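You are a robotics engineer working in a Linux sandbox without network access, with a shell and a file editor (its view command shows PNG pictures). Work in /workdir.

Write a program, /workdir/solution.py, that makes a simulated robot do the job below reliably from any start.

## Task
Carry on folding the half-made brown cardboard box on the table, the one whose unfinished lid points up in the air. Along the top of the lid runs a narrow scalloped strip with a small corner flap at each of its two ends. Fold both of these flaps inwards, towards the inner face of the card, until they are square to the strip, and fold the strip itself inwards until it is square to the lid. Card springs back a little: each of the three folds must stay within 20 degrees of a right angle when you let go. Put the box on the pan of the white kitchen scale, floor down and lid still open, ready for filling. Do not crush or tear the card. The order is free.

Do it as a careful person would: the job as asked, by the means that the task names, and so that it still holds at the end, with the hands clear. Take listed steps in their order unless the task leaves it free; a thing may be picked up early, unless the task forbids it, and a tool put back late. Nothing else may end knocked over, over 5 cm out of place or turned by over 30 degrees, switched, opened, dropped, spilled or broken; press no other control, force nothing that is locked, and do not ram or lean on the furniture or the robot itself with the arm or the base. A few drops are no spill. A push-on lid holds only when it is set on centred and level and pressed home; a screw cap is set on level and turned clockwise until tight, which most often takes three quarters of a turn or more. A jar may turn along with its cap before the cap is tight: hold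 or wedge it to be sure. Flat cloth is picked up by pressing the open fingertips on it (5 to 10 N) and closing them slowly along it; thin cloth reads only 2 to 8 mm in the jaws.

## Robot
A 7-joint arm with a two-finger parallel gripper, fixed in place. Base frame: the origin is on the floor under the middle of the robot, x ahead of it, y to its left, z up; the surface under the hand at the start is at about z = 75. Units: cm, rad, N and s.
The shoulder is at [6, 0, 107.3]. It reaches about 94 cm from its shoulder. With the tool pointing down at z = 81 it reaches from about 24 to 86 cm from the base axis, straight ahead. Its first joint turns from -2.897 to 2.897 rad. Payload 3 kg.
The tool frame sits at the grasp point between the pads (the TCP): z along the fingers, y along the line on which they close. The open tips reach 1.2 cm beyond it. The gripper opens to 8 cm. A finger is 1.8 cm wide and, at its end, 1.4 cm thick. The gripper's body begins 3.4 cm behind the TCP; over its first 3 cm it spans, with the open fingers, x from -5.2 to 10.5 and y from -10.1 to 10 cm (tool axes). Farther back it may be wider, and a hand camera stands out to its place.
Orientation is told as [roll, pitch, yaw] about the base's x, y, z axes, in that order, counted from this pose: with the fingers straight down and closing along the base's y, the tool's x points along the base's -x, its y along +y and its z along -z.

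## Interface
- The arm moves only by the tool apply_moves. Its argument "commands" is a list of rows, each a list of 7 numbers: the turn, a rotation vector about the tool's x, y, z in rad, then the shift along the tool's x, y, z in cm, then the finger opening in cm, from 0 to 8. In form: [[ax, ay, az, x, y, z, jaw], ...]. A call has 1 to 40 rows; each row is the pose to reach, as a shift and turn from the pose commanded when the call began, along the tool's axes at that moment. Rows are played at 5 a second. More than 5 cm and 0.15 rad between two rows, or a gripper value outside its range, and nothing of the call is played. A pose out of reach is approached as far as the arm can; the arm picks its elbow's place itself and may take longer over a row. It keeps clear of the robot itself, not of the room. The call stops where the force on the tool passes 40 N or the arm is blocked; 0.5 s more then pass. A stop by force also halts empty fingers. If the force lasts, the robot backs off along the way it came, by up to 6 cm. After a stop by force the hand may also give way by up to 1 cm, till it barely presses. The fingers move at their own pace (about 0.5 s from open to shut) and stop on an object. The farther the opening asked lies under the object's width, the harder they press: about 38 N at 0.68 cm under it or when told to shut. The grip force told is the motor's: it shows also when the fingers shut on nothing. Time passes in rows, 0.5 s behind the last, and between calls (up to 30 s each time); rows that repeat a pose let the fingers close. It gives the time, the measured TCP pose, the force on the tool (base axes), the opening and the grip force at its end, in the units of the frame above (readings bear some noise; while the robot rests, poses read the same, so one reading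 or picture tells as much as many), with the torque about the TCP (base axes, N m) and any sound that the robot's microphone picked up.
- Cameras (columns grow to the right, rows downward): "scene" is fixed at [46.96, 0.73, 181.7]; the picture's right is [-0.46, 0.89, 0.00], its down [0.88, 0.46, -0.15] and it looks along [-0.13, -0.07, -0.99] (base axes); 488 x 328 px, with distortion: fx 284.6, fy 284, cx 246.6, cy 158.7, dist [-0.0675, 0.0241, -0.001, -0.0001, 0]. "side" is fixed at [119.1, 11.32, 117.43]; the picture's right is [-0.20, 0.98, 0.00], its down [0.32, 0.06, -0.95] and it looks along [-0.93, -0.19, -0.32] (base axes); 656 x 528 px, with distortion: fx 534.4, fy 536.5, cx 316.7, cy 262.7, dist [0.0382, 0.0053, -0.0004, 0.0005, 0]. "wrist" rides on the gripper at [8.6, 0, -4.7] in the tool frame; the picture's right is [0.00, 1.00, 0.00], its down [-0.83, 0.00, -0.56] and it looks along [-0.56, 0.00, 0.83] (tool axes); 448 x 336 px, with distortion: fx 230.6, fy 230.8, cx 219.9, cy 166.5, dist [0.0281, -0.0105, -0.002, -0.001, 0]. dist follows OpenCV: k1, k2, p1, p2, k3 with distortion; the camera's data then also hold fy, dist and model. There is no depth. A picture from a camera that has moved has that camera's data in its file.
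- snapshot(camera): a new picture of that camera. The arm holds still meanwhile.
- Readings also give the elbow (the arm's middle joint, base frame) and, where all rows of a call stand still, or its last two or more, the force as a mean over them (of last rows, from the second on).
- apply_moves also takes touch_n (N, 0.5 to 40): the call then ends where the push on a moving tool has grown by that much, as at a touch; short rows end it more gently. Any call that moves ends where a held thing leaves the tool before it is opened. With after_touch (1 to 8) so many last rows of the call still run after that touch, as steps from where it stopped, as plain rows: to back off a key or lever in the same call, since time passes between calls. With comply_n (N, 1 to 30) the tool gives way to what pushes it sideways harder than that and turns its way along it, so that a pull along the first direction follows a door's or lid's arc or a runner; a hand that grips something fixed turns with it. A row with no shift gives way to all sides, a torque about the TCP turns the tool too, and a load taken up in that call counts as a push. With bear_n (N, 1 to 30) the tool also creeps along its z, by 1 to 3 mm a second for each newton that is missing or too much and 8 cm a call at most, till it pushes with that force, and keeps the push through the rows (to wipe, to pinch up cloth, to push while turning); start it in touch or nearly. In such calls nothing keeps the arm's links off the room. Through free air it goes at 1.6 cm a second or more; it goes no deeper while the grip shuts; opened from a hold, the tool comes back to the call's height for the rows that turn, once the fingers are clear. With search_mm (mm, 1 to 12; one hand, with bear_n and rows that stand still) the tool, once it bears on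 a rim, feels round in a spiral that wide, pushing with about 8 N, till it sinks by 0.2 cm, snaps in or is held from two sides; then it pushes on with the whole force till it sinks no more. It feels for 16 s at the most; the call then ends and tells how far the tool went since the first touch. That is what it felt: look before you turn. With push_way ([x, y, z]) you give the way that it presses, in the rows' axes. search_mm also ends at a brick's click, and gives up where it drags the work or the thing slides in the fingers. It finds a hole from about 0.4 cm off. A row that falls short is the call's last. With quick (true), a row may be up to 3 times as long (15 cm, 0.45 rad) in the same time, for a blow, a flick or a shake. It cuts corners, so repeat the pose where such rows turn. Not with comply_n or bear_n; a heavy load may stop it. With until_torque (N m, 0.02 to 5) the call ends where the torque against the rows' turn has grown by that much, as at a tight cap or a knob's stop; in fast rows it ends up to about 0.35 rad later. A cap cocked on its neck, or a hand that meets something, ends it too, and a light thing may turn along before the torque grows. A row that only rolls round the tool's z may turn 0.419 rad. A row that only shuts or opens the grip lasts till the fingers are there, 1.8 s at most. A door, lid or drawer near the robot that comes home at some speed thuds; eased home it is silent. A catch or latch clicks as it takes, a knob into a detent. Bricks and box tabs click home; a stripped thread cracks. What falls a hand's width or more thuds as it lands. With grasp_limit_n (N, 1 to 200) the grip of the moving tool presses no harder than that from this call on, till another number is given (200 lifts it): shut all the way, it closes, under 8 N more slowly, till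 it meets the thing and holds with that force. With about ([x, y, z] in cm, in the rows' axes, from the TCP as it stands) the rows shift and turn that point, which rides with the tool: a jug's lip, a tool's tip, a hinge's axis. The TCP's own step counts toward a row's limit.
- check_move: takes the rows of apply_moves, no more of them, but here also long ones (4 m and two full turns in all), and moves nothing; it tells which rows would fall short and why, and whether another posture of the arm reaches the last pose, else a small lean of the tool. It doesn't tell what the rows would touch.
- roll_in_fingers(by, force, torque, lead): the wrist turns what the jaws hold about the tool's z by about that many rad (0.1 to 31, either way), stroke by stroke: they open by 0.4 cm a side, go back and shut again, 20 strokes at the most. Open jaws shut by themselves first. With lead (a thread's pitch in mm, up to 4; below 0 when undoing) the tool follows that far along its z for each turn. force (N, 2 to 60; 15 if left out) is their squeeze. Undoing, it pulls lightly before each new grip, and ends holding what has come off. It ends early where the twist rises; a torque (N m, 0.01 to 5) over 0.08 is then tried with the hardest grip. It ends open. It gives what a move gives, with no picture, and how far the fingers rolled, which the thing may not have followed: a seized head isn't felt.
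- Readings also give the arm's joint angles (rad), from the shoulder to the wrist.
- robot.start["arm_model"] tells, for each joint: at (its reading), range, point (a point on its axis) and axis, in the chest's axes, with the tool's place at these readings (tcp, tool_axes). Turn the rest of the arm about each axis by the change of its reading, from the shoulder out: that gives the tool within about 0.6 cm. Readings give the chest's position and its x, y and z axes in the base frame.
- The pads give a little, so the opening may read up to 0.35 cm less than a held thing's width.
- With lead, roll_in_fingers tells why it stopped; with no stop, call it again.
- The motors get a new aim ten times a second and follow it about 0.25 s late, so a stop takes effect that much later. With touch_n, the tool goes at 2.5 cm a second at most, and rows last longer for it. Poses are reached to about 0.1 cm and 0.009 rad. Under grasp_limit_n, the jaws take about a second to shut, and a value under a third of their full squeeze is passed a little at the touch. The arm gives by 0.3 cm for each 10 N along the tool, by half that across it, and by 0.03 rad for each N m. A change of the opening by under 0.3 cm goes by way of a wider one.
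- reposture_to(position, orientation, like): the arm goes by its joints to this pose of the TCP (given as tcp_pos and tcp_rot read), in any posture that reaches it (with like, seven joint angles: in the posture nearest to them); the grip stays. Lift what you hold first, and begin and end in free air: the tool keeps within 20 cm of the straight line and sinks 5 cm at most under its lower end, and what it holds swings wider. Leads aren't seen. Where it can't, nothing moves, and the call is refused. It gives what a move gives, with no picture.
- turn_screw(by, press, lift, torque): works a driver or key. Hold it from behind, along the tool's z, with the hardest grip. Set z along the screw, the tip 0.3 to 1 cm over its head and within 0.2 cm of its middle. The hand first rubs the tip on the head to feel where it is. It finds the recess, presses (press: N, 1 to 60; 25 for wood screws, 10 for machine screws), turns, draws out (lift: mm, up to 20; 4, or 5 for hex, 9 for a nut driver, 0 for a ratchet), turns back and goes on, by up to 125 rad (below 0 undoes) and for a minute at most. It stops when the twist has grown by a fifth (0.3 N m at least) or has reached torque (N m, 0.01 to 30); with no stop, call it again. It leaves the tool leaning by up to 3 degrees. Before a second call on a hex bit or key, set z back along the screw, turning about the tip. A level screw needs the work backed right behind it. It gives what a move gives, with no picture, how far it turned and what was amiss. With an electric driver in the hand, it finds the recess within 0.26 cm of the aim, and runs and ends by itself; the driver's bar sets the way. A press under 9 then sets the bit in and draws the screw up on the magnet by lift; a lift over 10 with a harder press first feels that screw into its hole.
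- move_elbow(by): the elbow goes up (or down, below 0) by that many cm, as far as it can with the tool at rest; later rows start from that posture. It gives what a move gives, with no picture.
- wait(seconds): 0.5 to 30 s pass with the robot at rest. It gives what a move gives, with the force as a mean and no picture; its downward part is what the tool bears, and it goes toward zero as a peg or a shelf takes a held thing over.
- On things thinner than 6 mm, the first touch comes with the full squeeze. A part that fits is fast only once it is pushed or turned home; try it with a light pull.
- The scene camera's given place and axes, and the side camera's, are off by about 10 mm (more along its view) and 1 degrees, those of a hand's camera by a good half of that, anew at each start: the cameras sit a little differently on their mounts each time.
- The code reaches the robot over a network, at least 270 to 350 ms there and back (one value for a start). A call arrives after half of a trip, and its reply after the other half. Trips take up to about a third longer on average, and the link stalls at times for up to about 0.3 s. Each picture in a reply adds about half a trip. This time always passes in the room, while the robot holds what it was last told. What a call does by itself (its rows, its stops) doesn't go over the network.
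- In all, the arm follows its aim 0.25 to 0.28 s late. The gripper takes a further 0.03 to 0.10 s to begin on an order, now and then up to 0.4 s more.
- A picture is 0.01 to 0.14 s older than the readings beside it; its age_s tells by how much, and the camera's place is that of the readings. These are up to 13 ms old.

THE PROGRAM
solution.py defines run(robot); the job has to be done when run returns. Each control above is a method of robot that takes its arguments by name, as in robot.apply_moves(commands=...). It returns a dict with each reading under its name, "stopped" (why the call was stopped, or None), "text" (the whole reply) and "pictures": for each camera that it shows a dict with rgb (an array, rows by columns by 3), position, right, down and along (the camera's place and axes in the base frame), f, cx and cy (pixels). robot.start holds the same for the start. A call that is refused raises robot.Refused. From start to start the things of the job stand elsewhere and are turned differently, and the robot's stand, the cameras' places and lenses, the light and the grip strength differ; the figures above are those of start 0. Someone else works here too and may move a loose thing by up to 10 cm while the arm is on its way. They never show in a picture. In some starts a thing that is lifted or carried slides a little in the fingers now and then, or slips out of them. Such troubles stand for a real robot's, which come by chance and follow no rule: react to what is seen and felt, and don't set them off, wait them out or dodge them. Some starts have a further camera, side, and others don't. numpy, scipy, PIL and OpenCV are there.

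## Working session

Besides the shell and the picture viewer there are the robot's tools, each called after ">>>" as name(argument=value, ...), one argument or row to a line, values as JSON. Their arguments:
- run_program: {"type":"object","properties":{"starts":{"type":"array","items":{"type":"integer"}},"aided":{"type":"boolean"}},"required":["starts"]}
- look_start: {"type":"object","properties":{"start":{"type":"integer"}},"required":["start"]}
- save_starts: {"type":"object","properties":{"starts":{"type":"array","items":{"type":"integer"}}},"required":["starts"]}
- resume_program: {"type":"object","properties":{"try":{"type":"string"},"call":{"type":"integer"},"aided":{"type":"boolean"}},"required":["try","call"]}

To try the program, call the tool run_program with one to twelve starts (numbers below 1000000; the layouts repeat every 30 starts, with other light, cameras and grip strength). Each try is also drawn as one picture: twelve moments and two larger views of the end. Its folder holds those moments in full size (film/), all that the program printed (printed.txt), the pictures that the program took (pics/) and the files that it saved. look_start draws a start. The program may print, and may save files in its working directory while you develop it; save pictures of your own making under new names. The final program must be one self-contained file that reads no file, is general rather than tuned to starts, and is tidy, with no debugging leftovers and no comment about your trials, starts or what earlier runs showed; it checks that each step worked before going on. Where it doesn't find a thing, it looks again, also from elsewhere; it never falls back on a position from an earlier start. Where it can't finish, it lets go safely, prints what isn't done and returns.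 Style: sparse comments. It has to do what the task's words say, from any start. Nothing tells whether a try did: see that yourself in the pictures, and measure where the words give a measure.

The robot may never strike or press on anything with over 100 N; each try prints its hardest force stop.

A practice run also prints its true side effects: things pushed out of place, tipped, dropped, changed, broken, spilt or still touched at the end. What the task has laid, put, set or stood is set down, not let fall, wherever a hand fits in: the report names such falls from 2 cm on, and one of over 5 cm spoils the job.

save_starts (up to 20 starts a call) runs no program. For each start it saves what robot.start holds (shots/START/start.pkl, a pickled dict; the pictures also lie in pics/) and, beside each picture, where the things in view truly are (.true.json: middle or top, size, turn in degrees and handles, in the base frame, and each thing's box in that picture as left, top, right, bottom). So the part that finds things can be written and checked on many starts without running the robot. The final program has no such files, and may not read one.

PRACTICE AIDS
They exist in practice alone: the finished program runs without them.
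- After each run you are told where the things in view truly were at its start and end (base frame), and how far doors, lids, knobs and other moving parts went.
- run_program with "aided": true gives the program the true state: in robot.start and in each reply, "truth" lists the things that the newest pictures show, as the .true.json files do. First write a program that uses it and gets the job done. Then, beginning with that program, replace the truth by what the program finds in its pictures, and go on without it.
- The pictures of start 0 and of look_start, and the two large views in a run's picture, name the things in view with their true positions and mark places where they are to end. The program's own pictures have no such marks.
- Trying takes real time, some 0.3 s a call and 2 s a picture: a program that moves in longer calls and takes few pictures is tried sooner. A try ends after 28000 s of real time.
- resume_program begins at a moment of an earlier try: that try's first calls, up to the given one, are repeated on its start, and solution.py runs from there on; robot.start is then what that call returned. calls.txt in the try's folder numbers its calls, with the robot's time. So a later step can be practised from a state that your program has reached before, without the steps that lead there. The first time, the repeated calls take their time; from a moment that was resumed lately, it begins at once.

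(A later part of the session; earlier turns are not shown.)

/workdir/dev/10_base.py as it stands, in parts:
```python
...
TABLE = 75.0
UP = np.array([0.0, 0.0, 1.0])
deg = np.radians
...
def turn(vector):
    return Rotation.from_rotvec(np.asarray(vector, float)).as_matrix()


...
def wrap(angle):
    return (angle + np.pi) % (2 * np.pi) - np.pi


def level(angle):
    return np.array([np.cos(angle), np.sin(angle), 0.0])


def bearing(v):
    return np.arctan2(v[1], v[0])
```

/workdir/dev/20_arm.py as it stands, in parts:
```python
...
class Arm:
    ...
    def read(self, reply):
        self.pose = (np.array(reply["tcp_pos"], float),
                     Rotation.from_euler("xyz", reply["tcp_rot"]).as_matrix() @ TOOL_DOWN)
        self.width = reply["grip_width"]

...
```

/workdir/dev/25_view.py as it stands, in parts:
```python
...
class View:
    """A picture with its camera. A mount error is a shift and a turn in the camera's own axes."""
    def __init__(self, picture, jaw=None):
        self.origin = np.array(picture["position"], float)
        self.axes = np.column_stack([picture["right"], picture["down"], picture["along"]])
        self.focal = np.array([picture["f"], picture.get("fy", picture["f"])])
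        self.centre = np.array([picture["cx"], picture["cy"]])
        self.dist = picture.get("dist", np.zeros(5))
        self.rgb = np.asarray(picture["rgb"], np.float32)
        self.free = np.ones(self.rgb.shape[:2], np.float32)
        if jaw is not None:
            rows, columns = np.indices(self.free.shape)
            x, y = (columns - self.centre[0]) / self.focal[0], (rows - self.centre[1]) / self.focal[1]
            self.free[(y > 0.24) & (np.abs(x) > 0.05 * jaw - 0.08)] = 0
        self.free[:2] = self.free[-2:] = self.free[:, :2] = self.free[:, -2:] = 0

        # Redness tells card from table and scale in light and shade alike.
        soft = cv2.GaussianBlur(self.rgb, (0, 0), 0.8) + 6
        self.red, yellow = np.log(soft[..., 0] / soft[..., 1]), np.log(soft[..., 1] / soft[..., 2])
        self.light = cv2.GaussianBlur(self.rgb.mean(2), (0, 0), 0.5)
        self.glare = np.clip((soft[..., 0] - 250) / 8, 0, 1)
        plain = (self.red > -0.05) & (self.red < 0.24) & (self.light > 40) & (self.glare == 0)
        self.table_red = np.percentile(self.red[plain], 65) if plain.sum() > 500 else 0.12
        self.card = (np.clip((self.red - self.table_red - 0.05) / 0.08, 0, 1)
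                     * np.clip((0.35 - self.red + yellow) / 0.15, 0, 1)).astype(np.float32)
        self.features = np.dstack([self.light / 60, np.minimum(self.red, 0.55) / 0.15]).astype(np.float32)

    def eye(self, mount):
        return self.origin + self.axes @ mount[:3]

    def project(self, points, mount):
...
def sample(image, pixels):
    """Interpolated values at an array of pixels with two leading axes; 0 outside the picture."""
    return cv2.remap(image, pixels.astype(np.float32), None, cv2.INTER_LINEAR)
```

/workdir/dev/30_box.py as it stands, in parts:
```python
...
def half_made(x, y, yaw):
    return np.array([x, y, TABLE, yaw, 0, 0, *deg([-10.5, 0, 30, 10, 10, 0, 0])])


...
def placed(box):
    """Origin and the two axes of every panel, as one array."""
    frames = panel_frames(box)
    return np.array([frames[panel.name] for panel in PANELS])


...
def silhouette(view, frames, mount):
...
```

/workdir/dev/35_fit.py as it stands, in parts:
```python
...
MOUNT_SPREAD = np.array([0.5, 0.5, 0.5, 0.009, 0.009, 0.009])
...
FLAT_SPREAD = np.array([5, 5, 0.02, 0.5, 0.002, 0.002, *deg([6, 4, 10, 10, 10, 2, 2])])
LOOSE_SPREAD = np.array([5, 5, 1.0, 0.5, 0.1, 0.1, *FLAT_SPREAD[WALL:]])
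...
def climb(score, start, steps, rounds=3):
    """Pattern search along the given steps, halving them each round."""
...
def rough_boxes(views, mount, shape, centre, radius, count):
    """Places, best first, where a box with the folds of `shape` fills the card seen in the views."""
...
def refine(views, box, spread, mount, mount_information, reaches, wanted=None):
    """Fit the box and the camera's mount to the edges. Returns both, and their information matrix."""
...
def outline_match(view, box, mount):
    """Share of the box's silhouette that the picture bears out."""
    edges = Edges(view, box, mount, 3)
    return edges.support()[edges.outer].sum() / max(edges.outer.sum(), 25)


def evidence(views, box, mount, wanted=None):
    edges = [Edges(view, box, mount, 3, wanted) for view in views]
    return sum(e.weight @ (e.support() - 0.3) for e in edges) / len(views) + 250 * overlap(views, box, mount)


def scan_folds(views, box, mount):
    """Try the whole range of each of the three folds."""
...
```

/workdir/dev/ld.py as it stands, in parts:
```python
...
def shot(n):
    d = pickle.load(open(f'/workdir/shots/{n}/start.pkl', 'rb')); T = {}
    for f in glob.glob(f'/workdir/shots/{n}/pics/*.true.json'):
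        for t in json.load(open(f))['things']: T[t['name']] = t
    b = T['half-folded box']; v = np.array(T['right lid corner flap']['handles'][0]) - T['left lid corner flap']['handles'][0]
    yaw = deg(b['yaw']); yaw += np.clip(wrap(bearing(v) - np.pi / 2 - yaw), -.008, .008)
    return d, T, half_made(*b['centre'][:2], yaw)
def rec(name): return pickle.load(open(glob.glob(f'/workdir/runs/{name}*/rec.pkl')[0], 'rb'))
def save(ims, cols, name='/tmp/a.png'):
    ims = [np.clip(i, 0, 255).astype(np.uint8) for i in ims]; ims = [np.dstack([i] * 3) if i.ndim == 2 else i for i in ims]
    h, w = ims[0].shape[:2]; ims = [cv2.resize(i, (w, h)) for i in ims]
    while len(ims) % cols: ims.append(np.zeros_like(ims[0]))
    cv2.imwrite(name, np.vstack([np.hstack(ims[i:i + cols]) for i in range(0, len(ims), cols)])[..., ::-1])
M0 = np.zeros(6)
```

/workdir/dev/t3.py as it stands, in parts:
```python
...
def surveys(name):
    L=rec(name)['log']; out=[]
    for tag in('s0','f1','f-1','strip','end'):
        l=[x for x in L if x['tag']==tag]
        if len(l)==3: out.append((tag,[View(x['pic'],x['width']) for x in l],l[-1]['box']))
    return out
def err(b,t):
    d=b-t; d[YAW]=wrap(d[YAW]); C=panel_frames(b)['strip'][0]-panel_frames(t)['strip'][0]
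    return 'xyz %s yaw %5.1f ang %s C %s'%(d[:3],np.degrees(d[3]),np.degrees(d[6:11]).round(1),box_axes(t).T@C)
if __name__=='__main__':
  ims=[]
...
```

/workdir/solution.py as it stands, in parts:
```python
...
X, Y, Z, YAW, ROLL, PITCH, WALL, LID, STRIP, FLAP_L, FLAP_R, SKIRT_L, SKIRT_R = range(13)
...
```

View /workdir/start0/pics/000_scene.png

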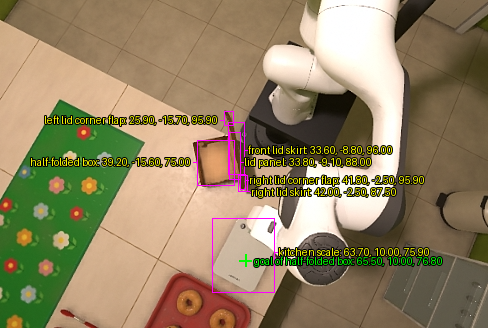

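```bash
cd /workdir/dev && cat > t5.py <<'E'
from t3 import *
ims=[]
for name in ('009_start9','009_start19'):
    L=rec(name)['log']
    for x in L:
        if (x['tag'] in('scale','over') and x['cam']=='wrist') or x is [y for y in L if y['tag']=='end'][0]:
            v=View(x['pic'],x['width']); p=x['T']['kitchen scale pan']; ex=level(deg(p['yaw'])); ey=np.cross(UP,ex)
            u,w=np.meshgrid(np.arange(-14,14,1/12),np.arange(-18,14,1/12)); px=v.project(np.array(p['top'])+u[...,None]*ex+w[...,None]*ey,M0)
            ims+=[cv2.resize(v.rgb,(448,384)),cv2.copyMakeBorder(sample(v.rgb,px),0,0,0,112,0)]
save(ims,4)
E
python3 t5.py
```

```text
(no output)
```

View /tmp/a.png

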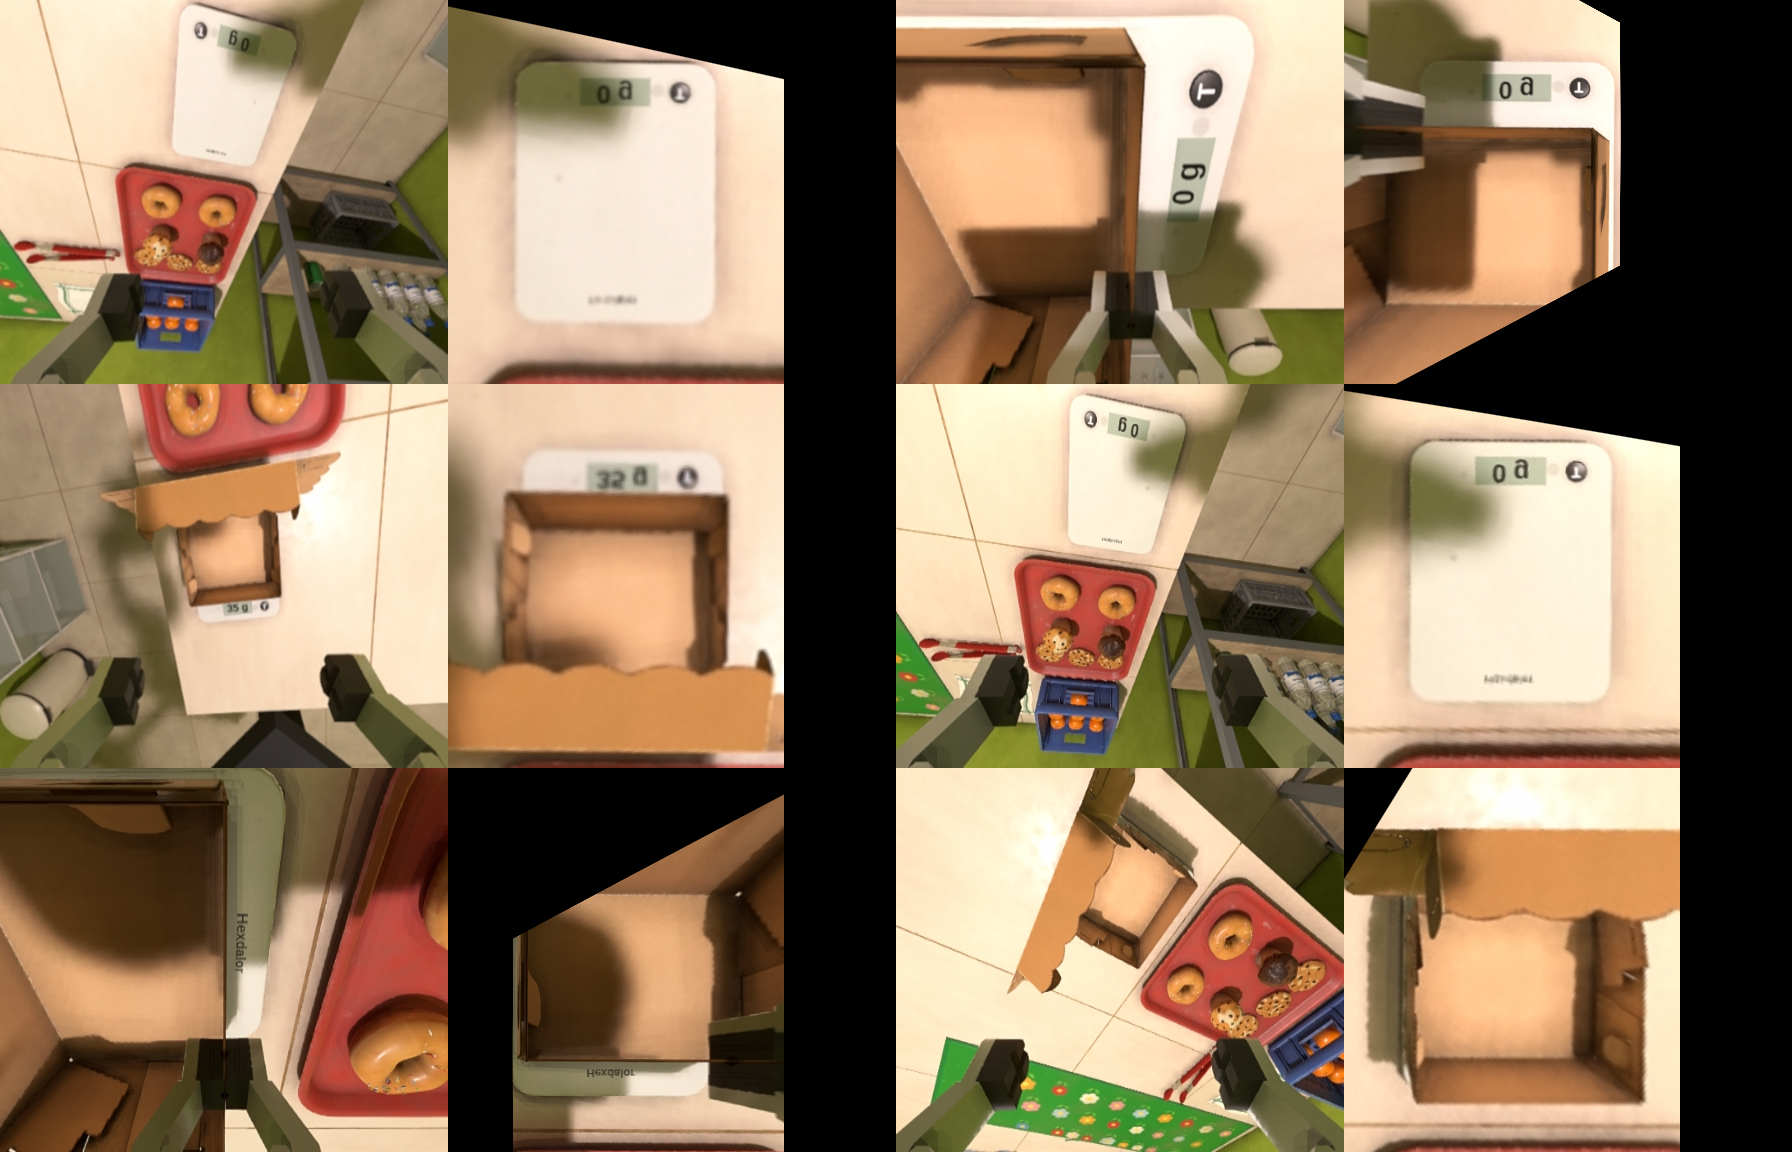

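```bash
cd /workdir/dev && cat > t6.py <<'E'
from ld import *
# contrast statistics + layout geometry
ims=[]
for n in range(30):
    d,T,box=shot(n); v=View(d['pictures']['scene']); p=T['kitchen scale pan']; a=level(deg(p['yaw']-90)); b=np.cross(UP,a); P=np.array(p['top'])
    g=cv2.GaussianBlur(v.rgb,(0,0),.8)+6; F=np.dstack([np.log(g[...,0]/g[...,1]),np.log(g[...,0]/g[...,2]),np.log(g.mean(2))])
    def med(pts): return np.median(sample(F,v.project(P+np.array(pts)@np.array([a,b]),M0)[None])[0],0)
    ins=med([(x,y) for x in range(-6,7,2) for y in range(-6,7,2)]); out=med([(x,y) for x in range(-6,10,2) for y in (-11,11)])
    rel=box[:3]-P
    print(n,'in',ins,'out-in',out-ins,'tr %.2f'%v.table_red,'box in scale frame %.0f %.0f yaw %.0f'%(rel@a,rel@b,np.degrees(wrap(box[YAW]-bearing(a)))))
    u,w=np.meshgrid(np.arange(-50,50,1/3),np.arange(-50,50,1/3)); im=sample(v.rgb,v.project(P-1.8*UP+u[...,None]*b+w[...,None]*a,M0)).copy()
    for t in np.linspace(0,1,12): cv2.circle(im,(int(150+3*t*rel@b),int(150+3*t*rel@a)),30,(0,0,255),1)
    ims.append(im)
save(ims,6)
E
python3 t6.py
```

```text
0 in [0.1  0.23 5.23] out-in [ 0.08  0.14 -0.08] tr 0.18 box in scale frame 26 26 yaw 130
1 in [0.06 0.17 5.16] out-in [ 0.08  0.14 -0.08] tr 0.13 box in scale frame 31 35 yaw 44
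2 in [0.02 0.14 5.51] out-in [ 0.07  0.15 -0.07] tr 0.15 box in scale frame 16 41 yaw -104
3 in [0.05 0.12 5.37] out-in [ 0.07  0.11 -0.1 ] tr 0.12 box in scale frame 16 24 yaw -18
4 in [0.07 0.17 5.22] out-in [ 0.09  0.15 -0.1 ] tr 0.15 box in scale frame 16 42 yaw -129
5 in [0.09 0.26 5.39] out-in [ 0.07  0.13 -0.12] tr 0.16 box in scale frame 25 16 yaw -86
6 in [0.07 0.15 5.49] out-in [ 0.08  0.15 -0.1 ] tr 0.15 box in scale frame 21 29 yaw 109
7 in [0.02 0.09 5.46] out-in [ 0.06  0.13 -0.08] tr 0.10 box in scale frame 27 14 yaw 140
8 in [0.06 0.18 5.21] out-in [ 0.08  0.12 -0.07] tr 0.14 box in scale frame 29 43 yaw -180
9 in [0.05 0.15 5.45] out-in [ 0.07  0.14 -0.06] tr 0.14 box in scale frame 28 31 yaw 19
10 in [0.05 0.13 5.48] out-in [ 0.07  0.16 -0.09] tr 0.13 box in scale frame 15 21 yaw -164
11 in [0.03 0.08 5.41] out-in [ 0.08  0.15 -0.08] tr 0.10 box in scale frame 11 28 yaw -98
12 in [0.03 0.11 5.07] out-in [0.05 0.1  0.01] tr 0.10 box in scale frame -3 33 yaw -115
13 in [0.07 0.15 5.38] out-in [ 0.07  0.12 -0.05] tr 0.14 box in scale frame 8 33 yaw 152
14 in [0.04 0.09 5.38] out-in [ 0.08  0.14 -0.07] tr 0.11 box in scale frame 25 8 yaw -97
15 in [0.05 0.14 5.47] out-in [ 0.07  0.14 -0.07] tr 0.13 box in scale frame 12 22 yaw -173
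16 in [0.02 0.17 5.5 ] out-in [ 0.03  0.09 -0.25] tr 0.14 box in scale frame 34 16 yaw 58
17 in [0.06 0.17 5.45] out-in [ 0.06  0.12 -0.06] tr 0.13 box in scale frame 7 35 yaw 159
18 in [0.03 0.13 5.45] out-in [ 0.08  0.14 -0.08] tr 0.11 box in scale frame 12 36 yaw 172
19 in [0.09 0.22 5.37] out-in [ 0.08  0.15 -0.08] tr 0.17 box in scale frame 31 49 yaw -170
20 in [0.   0.1  5.53] out-in [ 0.08  0.37 -0.66] tr 0.10 box in scale frame 16 39 yaw 165
21 in [0.08 0.18 5.36] out-in [ 0.08  0.16 -0.16] tr 0.15 box in scale frame 15 20 yaw 59
22 in [0.02 0.09 5.5 ] out-in [ 0.11  0.2  -0.35] tr 0.11 box in scale frame 8 25 yaw -118
23 in [0.03 0.11 5.29] out-in [ 0.07  0.14 -0.07] tr 0.10 box in scale frame 15 41 yaw 71
24 in [0.1  0.23 5.33] out-in [ 0.05  0.25 -0.6 ] tr 0.17 box in scale frame 29 43 yaw 111
25 in [0.04 0.11 5.44] out-in [ 0.05  0.12 -0.06] tr 0.12 box in scale frame 26 17 yaw 35
26 in [0.05 0.17 5.43] out-in [ 0.06  0.11 -0.06] tr 0.12 box in scale frame 10 40 yaw -98
27 in [0.06 0.19 5.3 ] out-in [ 0.07  0.13 -0.04] tr 0.14 box in scale frame 12 32 yaw -69
28 in [0.03 0.07 5.3 ] out-in [ 0.08  0.12 -0.09] tr 0.11 box in scale frame 13 41 yaw 173
29 in [0.05 0.15 5.49] out-in [ 0.06  0.12 -0.06] tr 0.14 box in scale frame 24 7 yaw 161
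```

View /tmp/a.png

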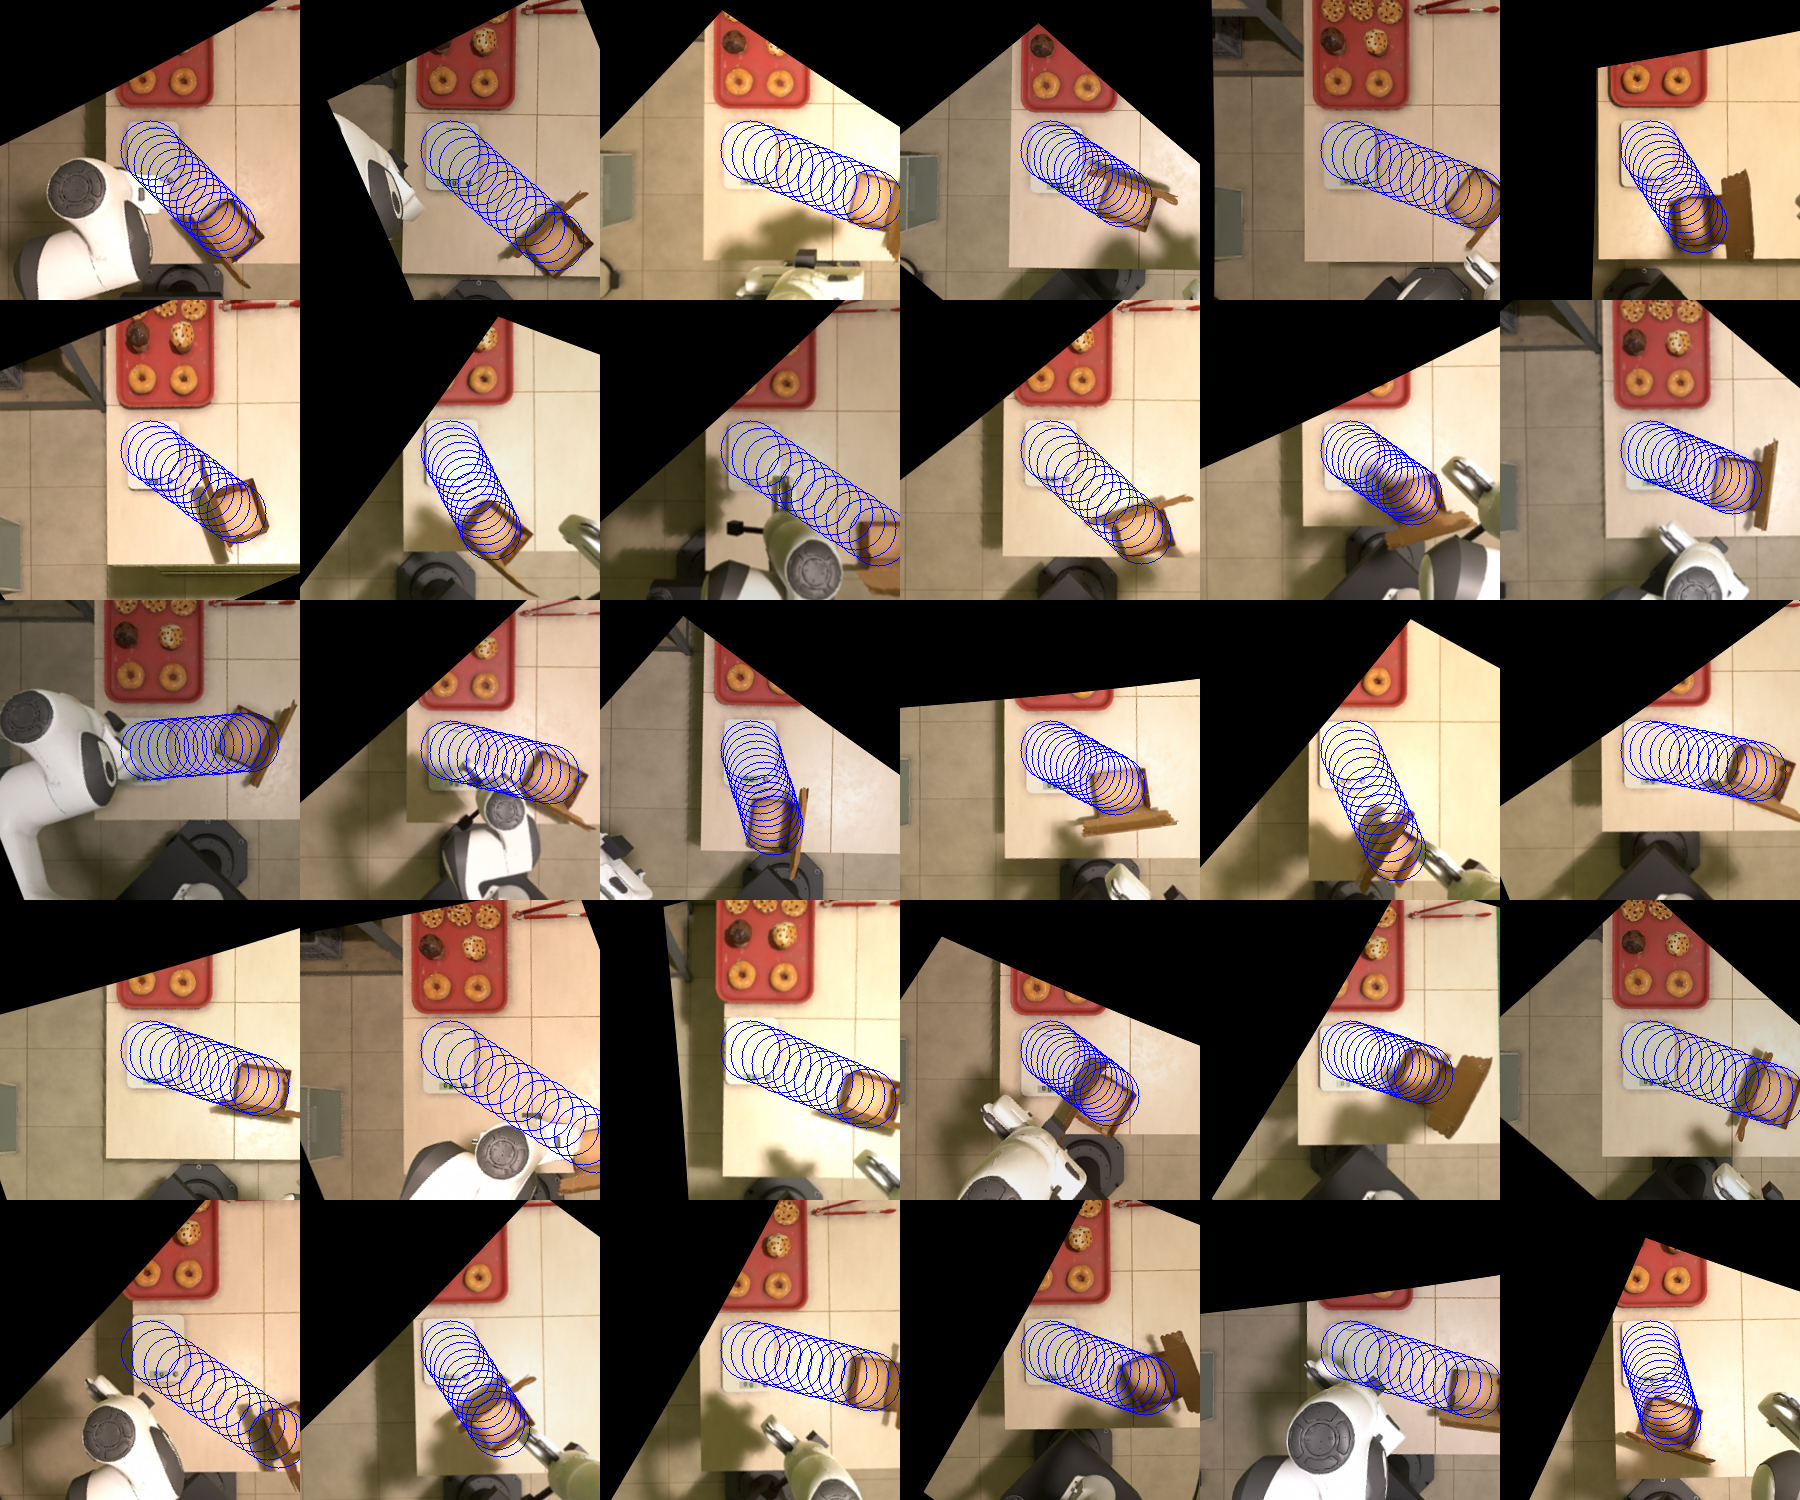

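```bash
cd /workdir/dev && python3 - <<'E'
s=open('25_view.py').read()
s=s.replace('''        self.features = np.dstack([self.light / 60, np.minimum(self.red, 0.55) / 0.15]).astype(np.float32)
''','''        self.features = np.dstack([self.light / 60, np.minimum(self.red, 0.55) / 0.15]).astype(np.float32)
        self.tones = np.dstack([(2 * self.red + yellow) / 0.13, self.red / 0.08,
                                np.log(soft.mean(2)) / 0.35]).astype(np.float32)
''')
open('25_view.py','w').write(s)
E
cat > 40_scale.py <<'E'


# ---------------------------------------------------------------- finding the scale

# A scale is [x, y, yaw]: the middle of its pan and the way from there to its display.
PAN = TABLE + 1.8
WARMTH, REDNESS, BRIGHTNESS = range(3)


def scale_probes():
    """Pairs of points on and beside the scale; the second shows more of the tone than the first."""
    probes = []
    for x in np.linspace(-7.0, 10.6, 12):
        probes += [((x, 7.8 * s), (x, 9.2 * s), WARMTH, 1.0) for s in (-1, 1)]
    for y in np.linspace(-6.3, 6.3, 9):
        probes += [((12.1, y), (13.5, y), WARMTH, 1.0), ((-8.4, y), (-9.8, y), WARMTH, 1.0)]
    for y in (-2.3, -0.8, 0.8, 2.3):
        probes += [((10.0, y), (8.3, y), REDNESS, 1.0), ((10.6, y), (12.1, y), REDNESS, 1.0)]
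    probes += [((10.3, 2.4 * s), (10.3, 3.7 * s), REDNESS, 1.0) for s in (-1, 1)]
    for way in ((1, 0), (0, 1), (-1, 0), (0, -1)):
        probes.append(((10.4, 5.5) + 0.45 * np.array(way), (10.4, 5.5) + 1.7 * np.array(way), BRIGHTNESS, 2.0))
    first, second, tone, weight = zip(*probes)
    return np.pad(np.array([first, second]), ((0, 0), (0, 0), (0, 1))), np.array(tone), np.array(weight)


PROBES, PROBE_TONE, PROBE_WEIGHT = scale_probes()


def pan_centre(scale):
    return np.array([scale[0], scale[1], PAN])


def scale_mask(view, mount, box):
    """The pixels that can show the scale or the table round it."""
    usable = view.free * (view.light > 25) * (np.abs(view.red - view.table_red) < 0.3)
    if box is not None:
        usable *= 1 - cv2.dilate(silhouette(view, placed(box), mount), np.ones((5, 5), np.uint8))
    return usable.astype(np.float32)


def scale_match(views, masks, scale, mount):
    """The weight of the probes that bear the scale out, and of all those in sight, per view."""
    points = pan_centre(scale) + PROBES @ turn(scale[2] * UP).T
    agreed = seen = 0.0
    for view, mask in zip(views, masks):
        pixels = view.project(points, mount)
        first, second = sample(view.tones, pixels)[:, np.arange(len(PROBE_TONE)), PROBE_TONE]
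        weight = PROBE_WEIGHT * sample(mask, pixels).min(0)
        agreed, seen = agreed + weight @ np.tanh(second - first), seen + weight.sum()
    return agreed / len(views), seen / len(views)


def settle_scale(views, masks, scale, mount):
    return climb(lambda s: scale_match(views, masks, s, mount)[0], scale, np.diag([0.6, 0.6, 0.04]))


def find_scales(views, mount, box, centre, radius, count):
    """Places for the scale, best first, each with the weight of the probes that bear it out."""
    masks = [scale_mask(view, mount, box) for view in views]
    cell, margin = 0.4, 42
    size = 2 * int(radius / cell / 2) + 1
    ticks = cell * (np.arange(2 * (size + margin) - 1) - size - margin + 1)
    ground = np.stack([*np.meshgrid(centre[0] + ticks, centre[1] + ticks), np.full((len(ticks),) * 2, PAN)], -1)
    yaws = deg(np.arange(0, 360, 6))
    scores = np.zeros((len(yaws), size, size), np.float32)
    for view, mask in zip(views, masks):
        pixels = view.project(ground, mount)
        tones = np.where(sample(mask, pixels) > 0.9, sample(view.tones, pixels).transpose(2, 0, 1), np.nan)
        for layer, yaw in zip(scores, yaws):
            cells = np.round(PROBES @ turn(yaw * UP).T / cell).astype(int) + margin
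            for pair, tone, weight in zip(cells.transpose(1, 0, 2), PROBE_TONE, PROBE_WEIGHT):
                first, second = (tones[tone, j:j + 2 * size:2, i:i + 2 * size:2] for i, j, _ in pair)
                rise = second - first
                layer += np.where(rise == rise, weight * rise.clip(-1, 1), 0)
    peaks = np.argwhere(scores == ndimage.maximum_filter(scores, (7, 7, 7), mode=("wrap", "nearest", "nearest")))
    peaks = peaks[np.argsort(-scores[tuple(peaks.T)])[:count]]
    found = [settle_scale(views, masks, np.array([*ground[margin + 2 * j, margin + 2 * i, :2], yaws[k]]), mount)
             for k, j, i in peaks]
    return sorted(found, key=lambda pair: -pair[1])
E
cat > t7.py <<'E'
from t3 import *
def ts(T): p=T['kitchen scale pan']; return np.array([*p['top'][:2],deg(p['yaw']-90)])
def rep(f,t):
    b,s=f[0]; far=[x[1] for x in f if np.linalg.norm(x[0][:2]-t[:2])>8]
    return 'e %.1f yaw %4.0f s %.0f other %.0f'%(np.linalg.norm(b[:2]-t[:2]),np.degrees(wrap(b[2]-t[2])),s,max(far+[-9]))
if __name__=='__main__':
  print(PROBE_WEIGHT.sum())
  for n in range(30):
    d,T,box=shot(n); out=[]
    for cam in('scene','side'):
        v=View(d['pictures'][cam]); t0=time.time()
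        f=find_scales([v],M0,None,np.array([40,0,0]),70,10)
        out.append(cam+' '+rep(f,ts(T))+' t %.1f'%(time.time()-t0))
    print(n,*out)
E
python3 t7.py
```

```text
60.0
0 scene e 1.3 yaw   -2 s 43 other 28 t 1.0 side e 0.9 yaw    0 s 55 other 25 t 0.9
1 scene e 1.1 yaw   -1 s 54 other 26 t 0.9 side e 3.7 yaw   -0 s 49 other 24 t 1.0
2 scene e 0.3 yaw    0 s 49 other 30 t 1.1 side e 0.3 yaw    1 s 41 other 26 t 1.1
3 scene e 2.8 yaw   -1 s 54 other 27 t 1.0 side e 0.2 yaw    0 s 55 other 21 t 1.0
4 scene e 0.8 yaw   -0 s 54 other 24 t 0.8 side e 1.8 yaw   -1 s 52 other 24 t 0.8
5 scene e 1.5 yaw   -1 s 49 other 28 t 1.0 side e 2.2 yaw   -1 s 50 other 28 t 0.9
6 scene e 4.3 yaw -179 s 41 other 26 t 1.1 side e 3.2 yaw  179 s 35 other 28 t 1.1
7 scene e 0.8 yaw    0 s 42 other 31 t 0.9 side e 2.4 yaw   -0 s 44 other 27 t 0.9
8 scene e 1.4 yaw    0 s 44 other 27 t 0.9 side e 1.5 yaw    0 s 53 other 31 t 1.0
9 scene e 0.7 yaw   -1 s 49 other 25 t 0.9 side e 1.6 yaw    1 s 52 other 24 t 0.9
10 scene e 0.6 yaw    0 s 50 other 26 t 0.9 side e 1.5 yaw   -1 s 53 other 24 t 1.0
11 scene e 0.8 yaw    1 s 50 other 26 t 0.8 side e 0.8 yaw    1 s 51 other 26 t 1.0
12 scene e 2.3 yaw   -1 s 40 other 26 t 0.8 side e 0.6 yaw   -0 s 55 other 24 t 0.9
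13 scene e 1.3 yaw    0 s 43 other 23 t 0.8 side e 4.3 yaw   90 s 33 other 26 t 1.0
14 scene e 0.8 yaw   -1 s 52 other 29 t 0.9 side e 1.4 yaw    1 s 46 other 30 t 0.8
15 scene e 1.6 yaw   -0 s 51 other 25 t 0.8 side e 0.3 yaw   -1 s 54 other 28 t 0.8
16 scene e 1.6 yaw   -2 s 42 other 28 t 0.8 side e 0.2 yaw   -1 s 55 other 25 t 1.1
17 scene e 0.4 yaw   -1 s 49 other 29 t 0.8 side e 0.8 yaw   -0 s 54 other 26 t 0.8
18 scene e 1.1 yaw   -1 s 52 other 27 t 0.8 side e 0.9 yaw   -1 s 54 other 29 t 0.8
19 scene e 1.8 yaw    0 s 53 other 29 t 0.8 side e 2.7 yaw    0 s 38 other 30 t 0.9
20 scene e 1.3 yaw   -1 s 50 other 30 t 0.8 side e 2.1 yaw   -1 s 55 other 27 t 0.9
21 scene e 2.6 yaw   -1 s 52 other 27 t 0.8 side e 2.0 yaw   -0 s 50 other 31 t 0.9
22 scene e 2.1 yaw    0 s 46 other 27 t 0.9 side e 0.9 yaw    3 s 50 other 26 t 0.8
23 scene e 0.2 yaw   -1 s 54 other 23 t 0.8 side e 0.6 yaw   -1 s 54 other 30 t 0.9
24 scene e 3.4 yaw    0 s 51 other 30 t 0.8 side e 0.7 yaw   -1 s 53 other 30 t 0.8
25 scene e 1.4 yaw    1 s 48 other 32 t 0.8 side e 23.2 yaw  -90 s 30 other 30 t 1.2
26 scene e 1.2 yaw   -1 s 47 other 36 t 0.8 side e 0.1 yaw   -1 s 48 other 27 t 0.9
27 scene e 1.2 yaw    0 s 51 other 28 t 0.9 side e 2.1 yaw   -0 s 55 other 23 t 0.9
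28 scene e 1.3 yaw   -1 s 28 other 21 t 0.9 side e 0.1 yaw   -1 s 55 other 30 t 0.9
29 scene e 0.9 yaw    1 s 50 other 25 t 0.9 side e 1.7 yaw   -2 s 54 other 26 t 1.0
```

```bash
cd /workdir/dev && cat >> 35_fit.py <<'E'


def fit_box(views, guess, spread, mount, mount_information):
    """The best fit of the box near the guess, whatever its folds and however it is turned."""
    fits = []
    for start in [guess] + [box for box, _ in rough_boxes(views, mount, guess, guess, 20, 3)]:
        if any(np.linalg.norm(start[:2] - box[:2]) < 1.5 and abs(wrap(start[YAW] - box[YAW])) < 0.15
               and min(outline_match(view, box, error) for view in views) > 0.65 for box, error, _ in fits):
            continue
        box, error, _ = refine(views, start, spread, mount, mount_information, [14, 10, 7, 5])
        box = scan_folds(views, box, error)
        fits.append(refine(views, box, spread, error, mount_information, [5, 3, 3, 3]))
    return max(fits, key=lambda fit: evidence(views, *fit[:2]))
E
cat > t8.py <<'E'
from t3 import *
rng=np.random.default_rng(0)
for name in ('009_start9','009_start19'):
    m,MI=M0,np.diag(MOUNT_SPREAD**-2)
    for tag,V,t in surveys(name):
        for k in range(3):
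            t0=time.time()
            g=t.copy()
            if k==1: g[:2]+=rng.normal(0,2,2); g[YAW]+=rng.normal(0,.1); g[WALL:]=half_made(0,0,0)[WALL:]
            if k==2: g[:2]+=rng.normal(0,6,2); g[YAW]+=rng.normal(0,1); g[WALL:]=half_made(0,0,0)[WALL:]; g[Z]=75
            b,m2,I=fit_box(V,g,FLAT_SPREAD if tag=='s0' else LOOSE_SPREAD,m,MI)
            print(name,tag,k,err(b,t),'tilt',np.degrees(b[4:6]).round(1),[round(float(outline_match(v,b,m2)),2) for v in V],round(time.time()-t0,1))
        if tag=='s0': m=m2; C=np.linalg.inv(I)[13:,13:]; print(m,np.sqrt(np.diag(C))*[1,1,1,57,57,57]); MI=np.linalg.inv(C)/2
E
python3 t8.py
```

```text
009_start9 s0 0 xyz [ 0.1  0.  -0. ] yaw   0.0 ang [0.  0.1 0.1 0.6 0. ] C [-0.03  0.09  0.  ] tilt [0. 0.] [0.86, 0.86, 0.82] 3.3
009_start9 s0 1 xyz [ 0.1  0.  -0. ] yaw   0.1 ang [0.  0.1 0.1 0.7 0. ] C [-0.03  0.09  0.  ] tilt [0. 0.] [0.86, 0.86, 0.83] 3.3
009_start9 s0 2 xyz [ 0.1  0.  -0. ] yaw   0.0 ang [0.  0.1 0.1 0.6 0. ] C [-0.03  0.09  0.  ] tilt [0. 0.] [0.86, 0.86, 0.82] 4.3
[-0.58  0.28 -0.61  0.    0.01  0.01] [0.14 0.1  0.07 0.17 0.3  0.42]
009_start9 f1 0 xyz [ 0.01  0.01 -0.06] yaw   0.5 ang [-0.3  0.   0.2  0.6 -1.7] C [-0.   -0.08 -0.03] tilt [ 0.3 -0.2] [0.86, 0.88, 0.89] 3.3
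009_start9 f1 1 xyz [ 0.01  0.01 -0.06] yaw   0.5 ang [-0.3  0.   0.2  0.4 -1.8] C [-0.   -0.08 -0.03] tilt [ 0.3 -0.1] [0.87, 0.88, 0.89] 4.4
009_start9 f1 2 xyz [ 0.01  0.01 -0.06] yaw   0.5 ang [-0.3  0.   0.2  0.4 -1.7] C [-0.   -0.08 -0.03] tilt [ 0.3 -0.1] [0.86, 0.88, 0.89] 4.4
009_start9 f-1 0 xyz [ 0.04 -0.03 -0.05] yaw   0.6 ang [-0.1 -0.3  0.3 -0.4 -1.3] C [ 0.06 -0.03  0.01] tilt [ 0.4 -0.2] [0.91, 0.9, 0.84] 3.3
009_start9 f-1 1 xyz [ 0.03 -0.03 -0.05] yaw   0.6 ang [-0.2 -0.2  0.2 -0.6 -1.4] C [ 0.06 -0.03  0.01] tilt [ 0.4 -0.2] [0.91, 0.9, 0.84] 4.7
009_start9 f-1 2 xyz [ 0.03 -0.03 -0.05] yaw   0.6 ang [-0.2 -0.2  0.2 -0.6 -1.4] C [ 0.06 -0.03  0.01] tilt [ 0.4 -0.2] [0.91, 0.9, 0.84] 4.4
009_start9 strip 0 xyz [ 0.06  0.05 -0.06] yaw  -0.1 ang [ 0.1 -0.6 -1.2 -1.2 -0.4] C [-0.02  0.12  0.  ] tilt [0.5 0. ] [0.88, 0.91, 0.85] 3.3
009_start9 strip 1 xyz [ 0.98  1.86 -0.19] yaw  -0.1 ang [ 17.5 -16.9  -1.1  -1.4  -0.5] C [-0.03  0.11  0.02] tilt [-0.4  0.3] [0.81, 0.82, 0.72] 3.2
009_start9 strip 2 xyz [ 0.06  0.05 -0.05] yaw  -0.0 ang [ 0.  -0.5 -1.1 -1.3 -0.7] C [-0.03  0.11  0.  ] tilt [0.5 0. ] [0.88, 0.91, 0.85] 4.2
009_start9 end 0 xyz [ 0.12 -0.08 -0.02] yaw   0.3 ang [-0.1 -0.7  0.3 -1.3 -0.9] C [0.01 0.06 0.07] tilt [ 0.4 -0.5] [0.88, 0.88, 0.94] 3.2
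009_start9 end 1 xyz [ 0.1  -0.08 -0.03] yaw   0.3 ang [ -0.4  -0.5 -15.    4.4 -88.6] C [-0.06  0.09  0.02] tilt [ 0.5 -0.4] [0.71, 0.88, 0.95] 3.4
009_start9 end 2 xyz [ 0.1  -0.08 -0.05] yaw   0.3 ang [ -0.6  -0.3 -15.2   4.4 -88.7] C [-0.06  0.09 -0.  ] tilt [ 0.5 -0.4] [0.71, 0.88, 0.95] 4.7
009_start19 s0 0 xyz [ 0.02  0.03 -0.  ] yaw   0.3 ang [ 0.3 -0.4 -1.2 -0.8  0.2] C [ 0.04 -0.02  0.  ] tilt [0. 0.] [0.92, 0.79, 0.93] 3.4
009_start19 s0 1 xyz [ 0.02  0.03 -0.  ] yaw   0.2 ang [ 0.3 -0.4 -1.2 -0.8  0.2] C [ 0.04 -0.02  0.  ] tilt [0. 0.] [0.92, 0.79, 0.93] 4.4
009_start19 s0 2 xyz [ 0.02  0.03 -0.  ] yaw   0.2 ang [ 0.3 -0.4 -1.2 -0.8  0.3] C [ 0.04 -0.02  0.  ] tilt [0. 0.] [0.92, 0.79, 0.93] 4.4
[-0.33  0.31 -0.15 -0.01  0.    0.  ] [0.14 0.07 0.07 0.13 0.3  0.42]
009_start19 f1 0 xyz [-0.04  0.01 -0.04] yaw   0.0 ang [ 0.2 -0.7 -0.2 -0.2  0.1] C [0.01 0.01 0.01] tilt [-0.1  0.4] [0.92, 0.82, 0.94] 3.3
009_start19 f1 1 xyz [-0.04  0.02 -0.03] yaw   0.1 ang [ 0.1 -0.6 -0.5 -0.5  0.1] C [ 0.01 -0.01  0.01] tilt [-0.   0.4] [0.91, 0.82, 0.94] 3.3
009_start19 f1 2 xyz [-0.04  0.02 -0.03] yaw   0.0 ang [ 0.1 -0.6 -0.5 -0.5  0.1] C [ 0.01 -0.    0.02] tilt [-0.   0.4] [0.91, 0.82, 0.94] 4.4
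009_start19 f-1 0 xyz [-0.02  0.04 -0.05] yaw   0.2 ang [ 0.2 -0.7 -0.5 -0.8  0.1] C [ 0.04 -0.    0.01] tilt [-0.1  0.4] [0.9, 0.83, 0.94] 3.4
009_start19 f-1 1 xyz [-0.02  0.04 -0.04] yaw   0.3 ang [ 0.  -0.6 -0.4 -1.   0.1] C [ 0.03 -0.01  0.01] tilt [-0.1  0.4] [0.89, 0.84, 0.94] 4.5
009_start19 f-1 2 xyz [-0.02  0.04 -0.04] yaw   0.3 ang [ 0.  -0.6 -0.4 -1.   0.1] C [ 0.03 -0.01  0.01] tilt [-0.1  0.4] [0.89, 0.83, 0.94] 4.5
009_start19 strip 0 xyz [ 0.    0.08 -0.05] yaw   0.3 ang [ 0.5 -1.5 -0.4 -0.9 -0.8] C [ 0.03 -0.01 -0.01] tilt [0.  0.4] [0.9, 0.86, 0.95] 3.3
009_start19 strip 1 xyz [ 0.    0.08 -0.05] yaw   0.3 ang [  0.6  -1.6 -29.6 -90.9  18.7] C [ 0.03 -0.04  0.  ] tilt [0.1 0.5] [0.89, 0.52, 0.94] 4.4
009_start19 strip 2 xyz [ 0.01  0.08 -0.05] yaw   0.3 ang [  0.6  -1.5 -29.6  12.5  18.7] C [ 0.03 -0.03 -0.  ] tilt [0.1 0.4] [0.88, 0.61, 0.94] 4.5
009_start19 end 0 xyz [ 0.03  0.02 -0.05] yaw   0.1 ang [ 0.1 -0.7 -0.8 -1.  -0.4] C [ 0.04  0.   -0.01] tilt [-0.1  0.4] [0.96, 0.94, 0.95] 3.3
009_start19 end 1 xyz [-2.71  0.02 -0.27] yaw   0.1 ang [ 21.8 -15.  -21.  -89.7   9.4] C [ 0.05 -0.   -0.02] tilt [ 0.  -3.8] [0.6, 0.7, 0.75] 4.3
009_start19 end 2 xyz [-2.69  0.02 -0.31] yaw   0.1 ang [ 19.2 -10.6 -22.5 -89.6   9.4] C [ 0.06 -0.01 -0.01] tilt [ 0. -4.] [0.59, 0.69, 0.69] 4.3
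```

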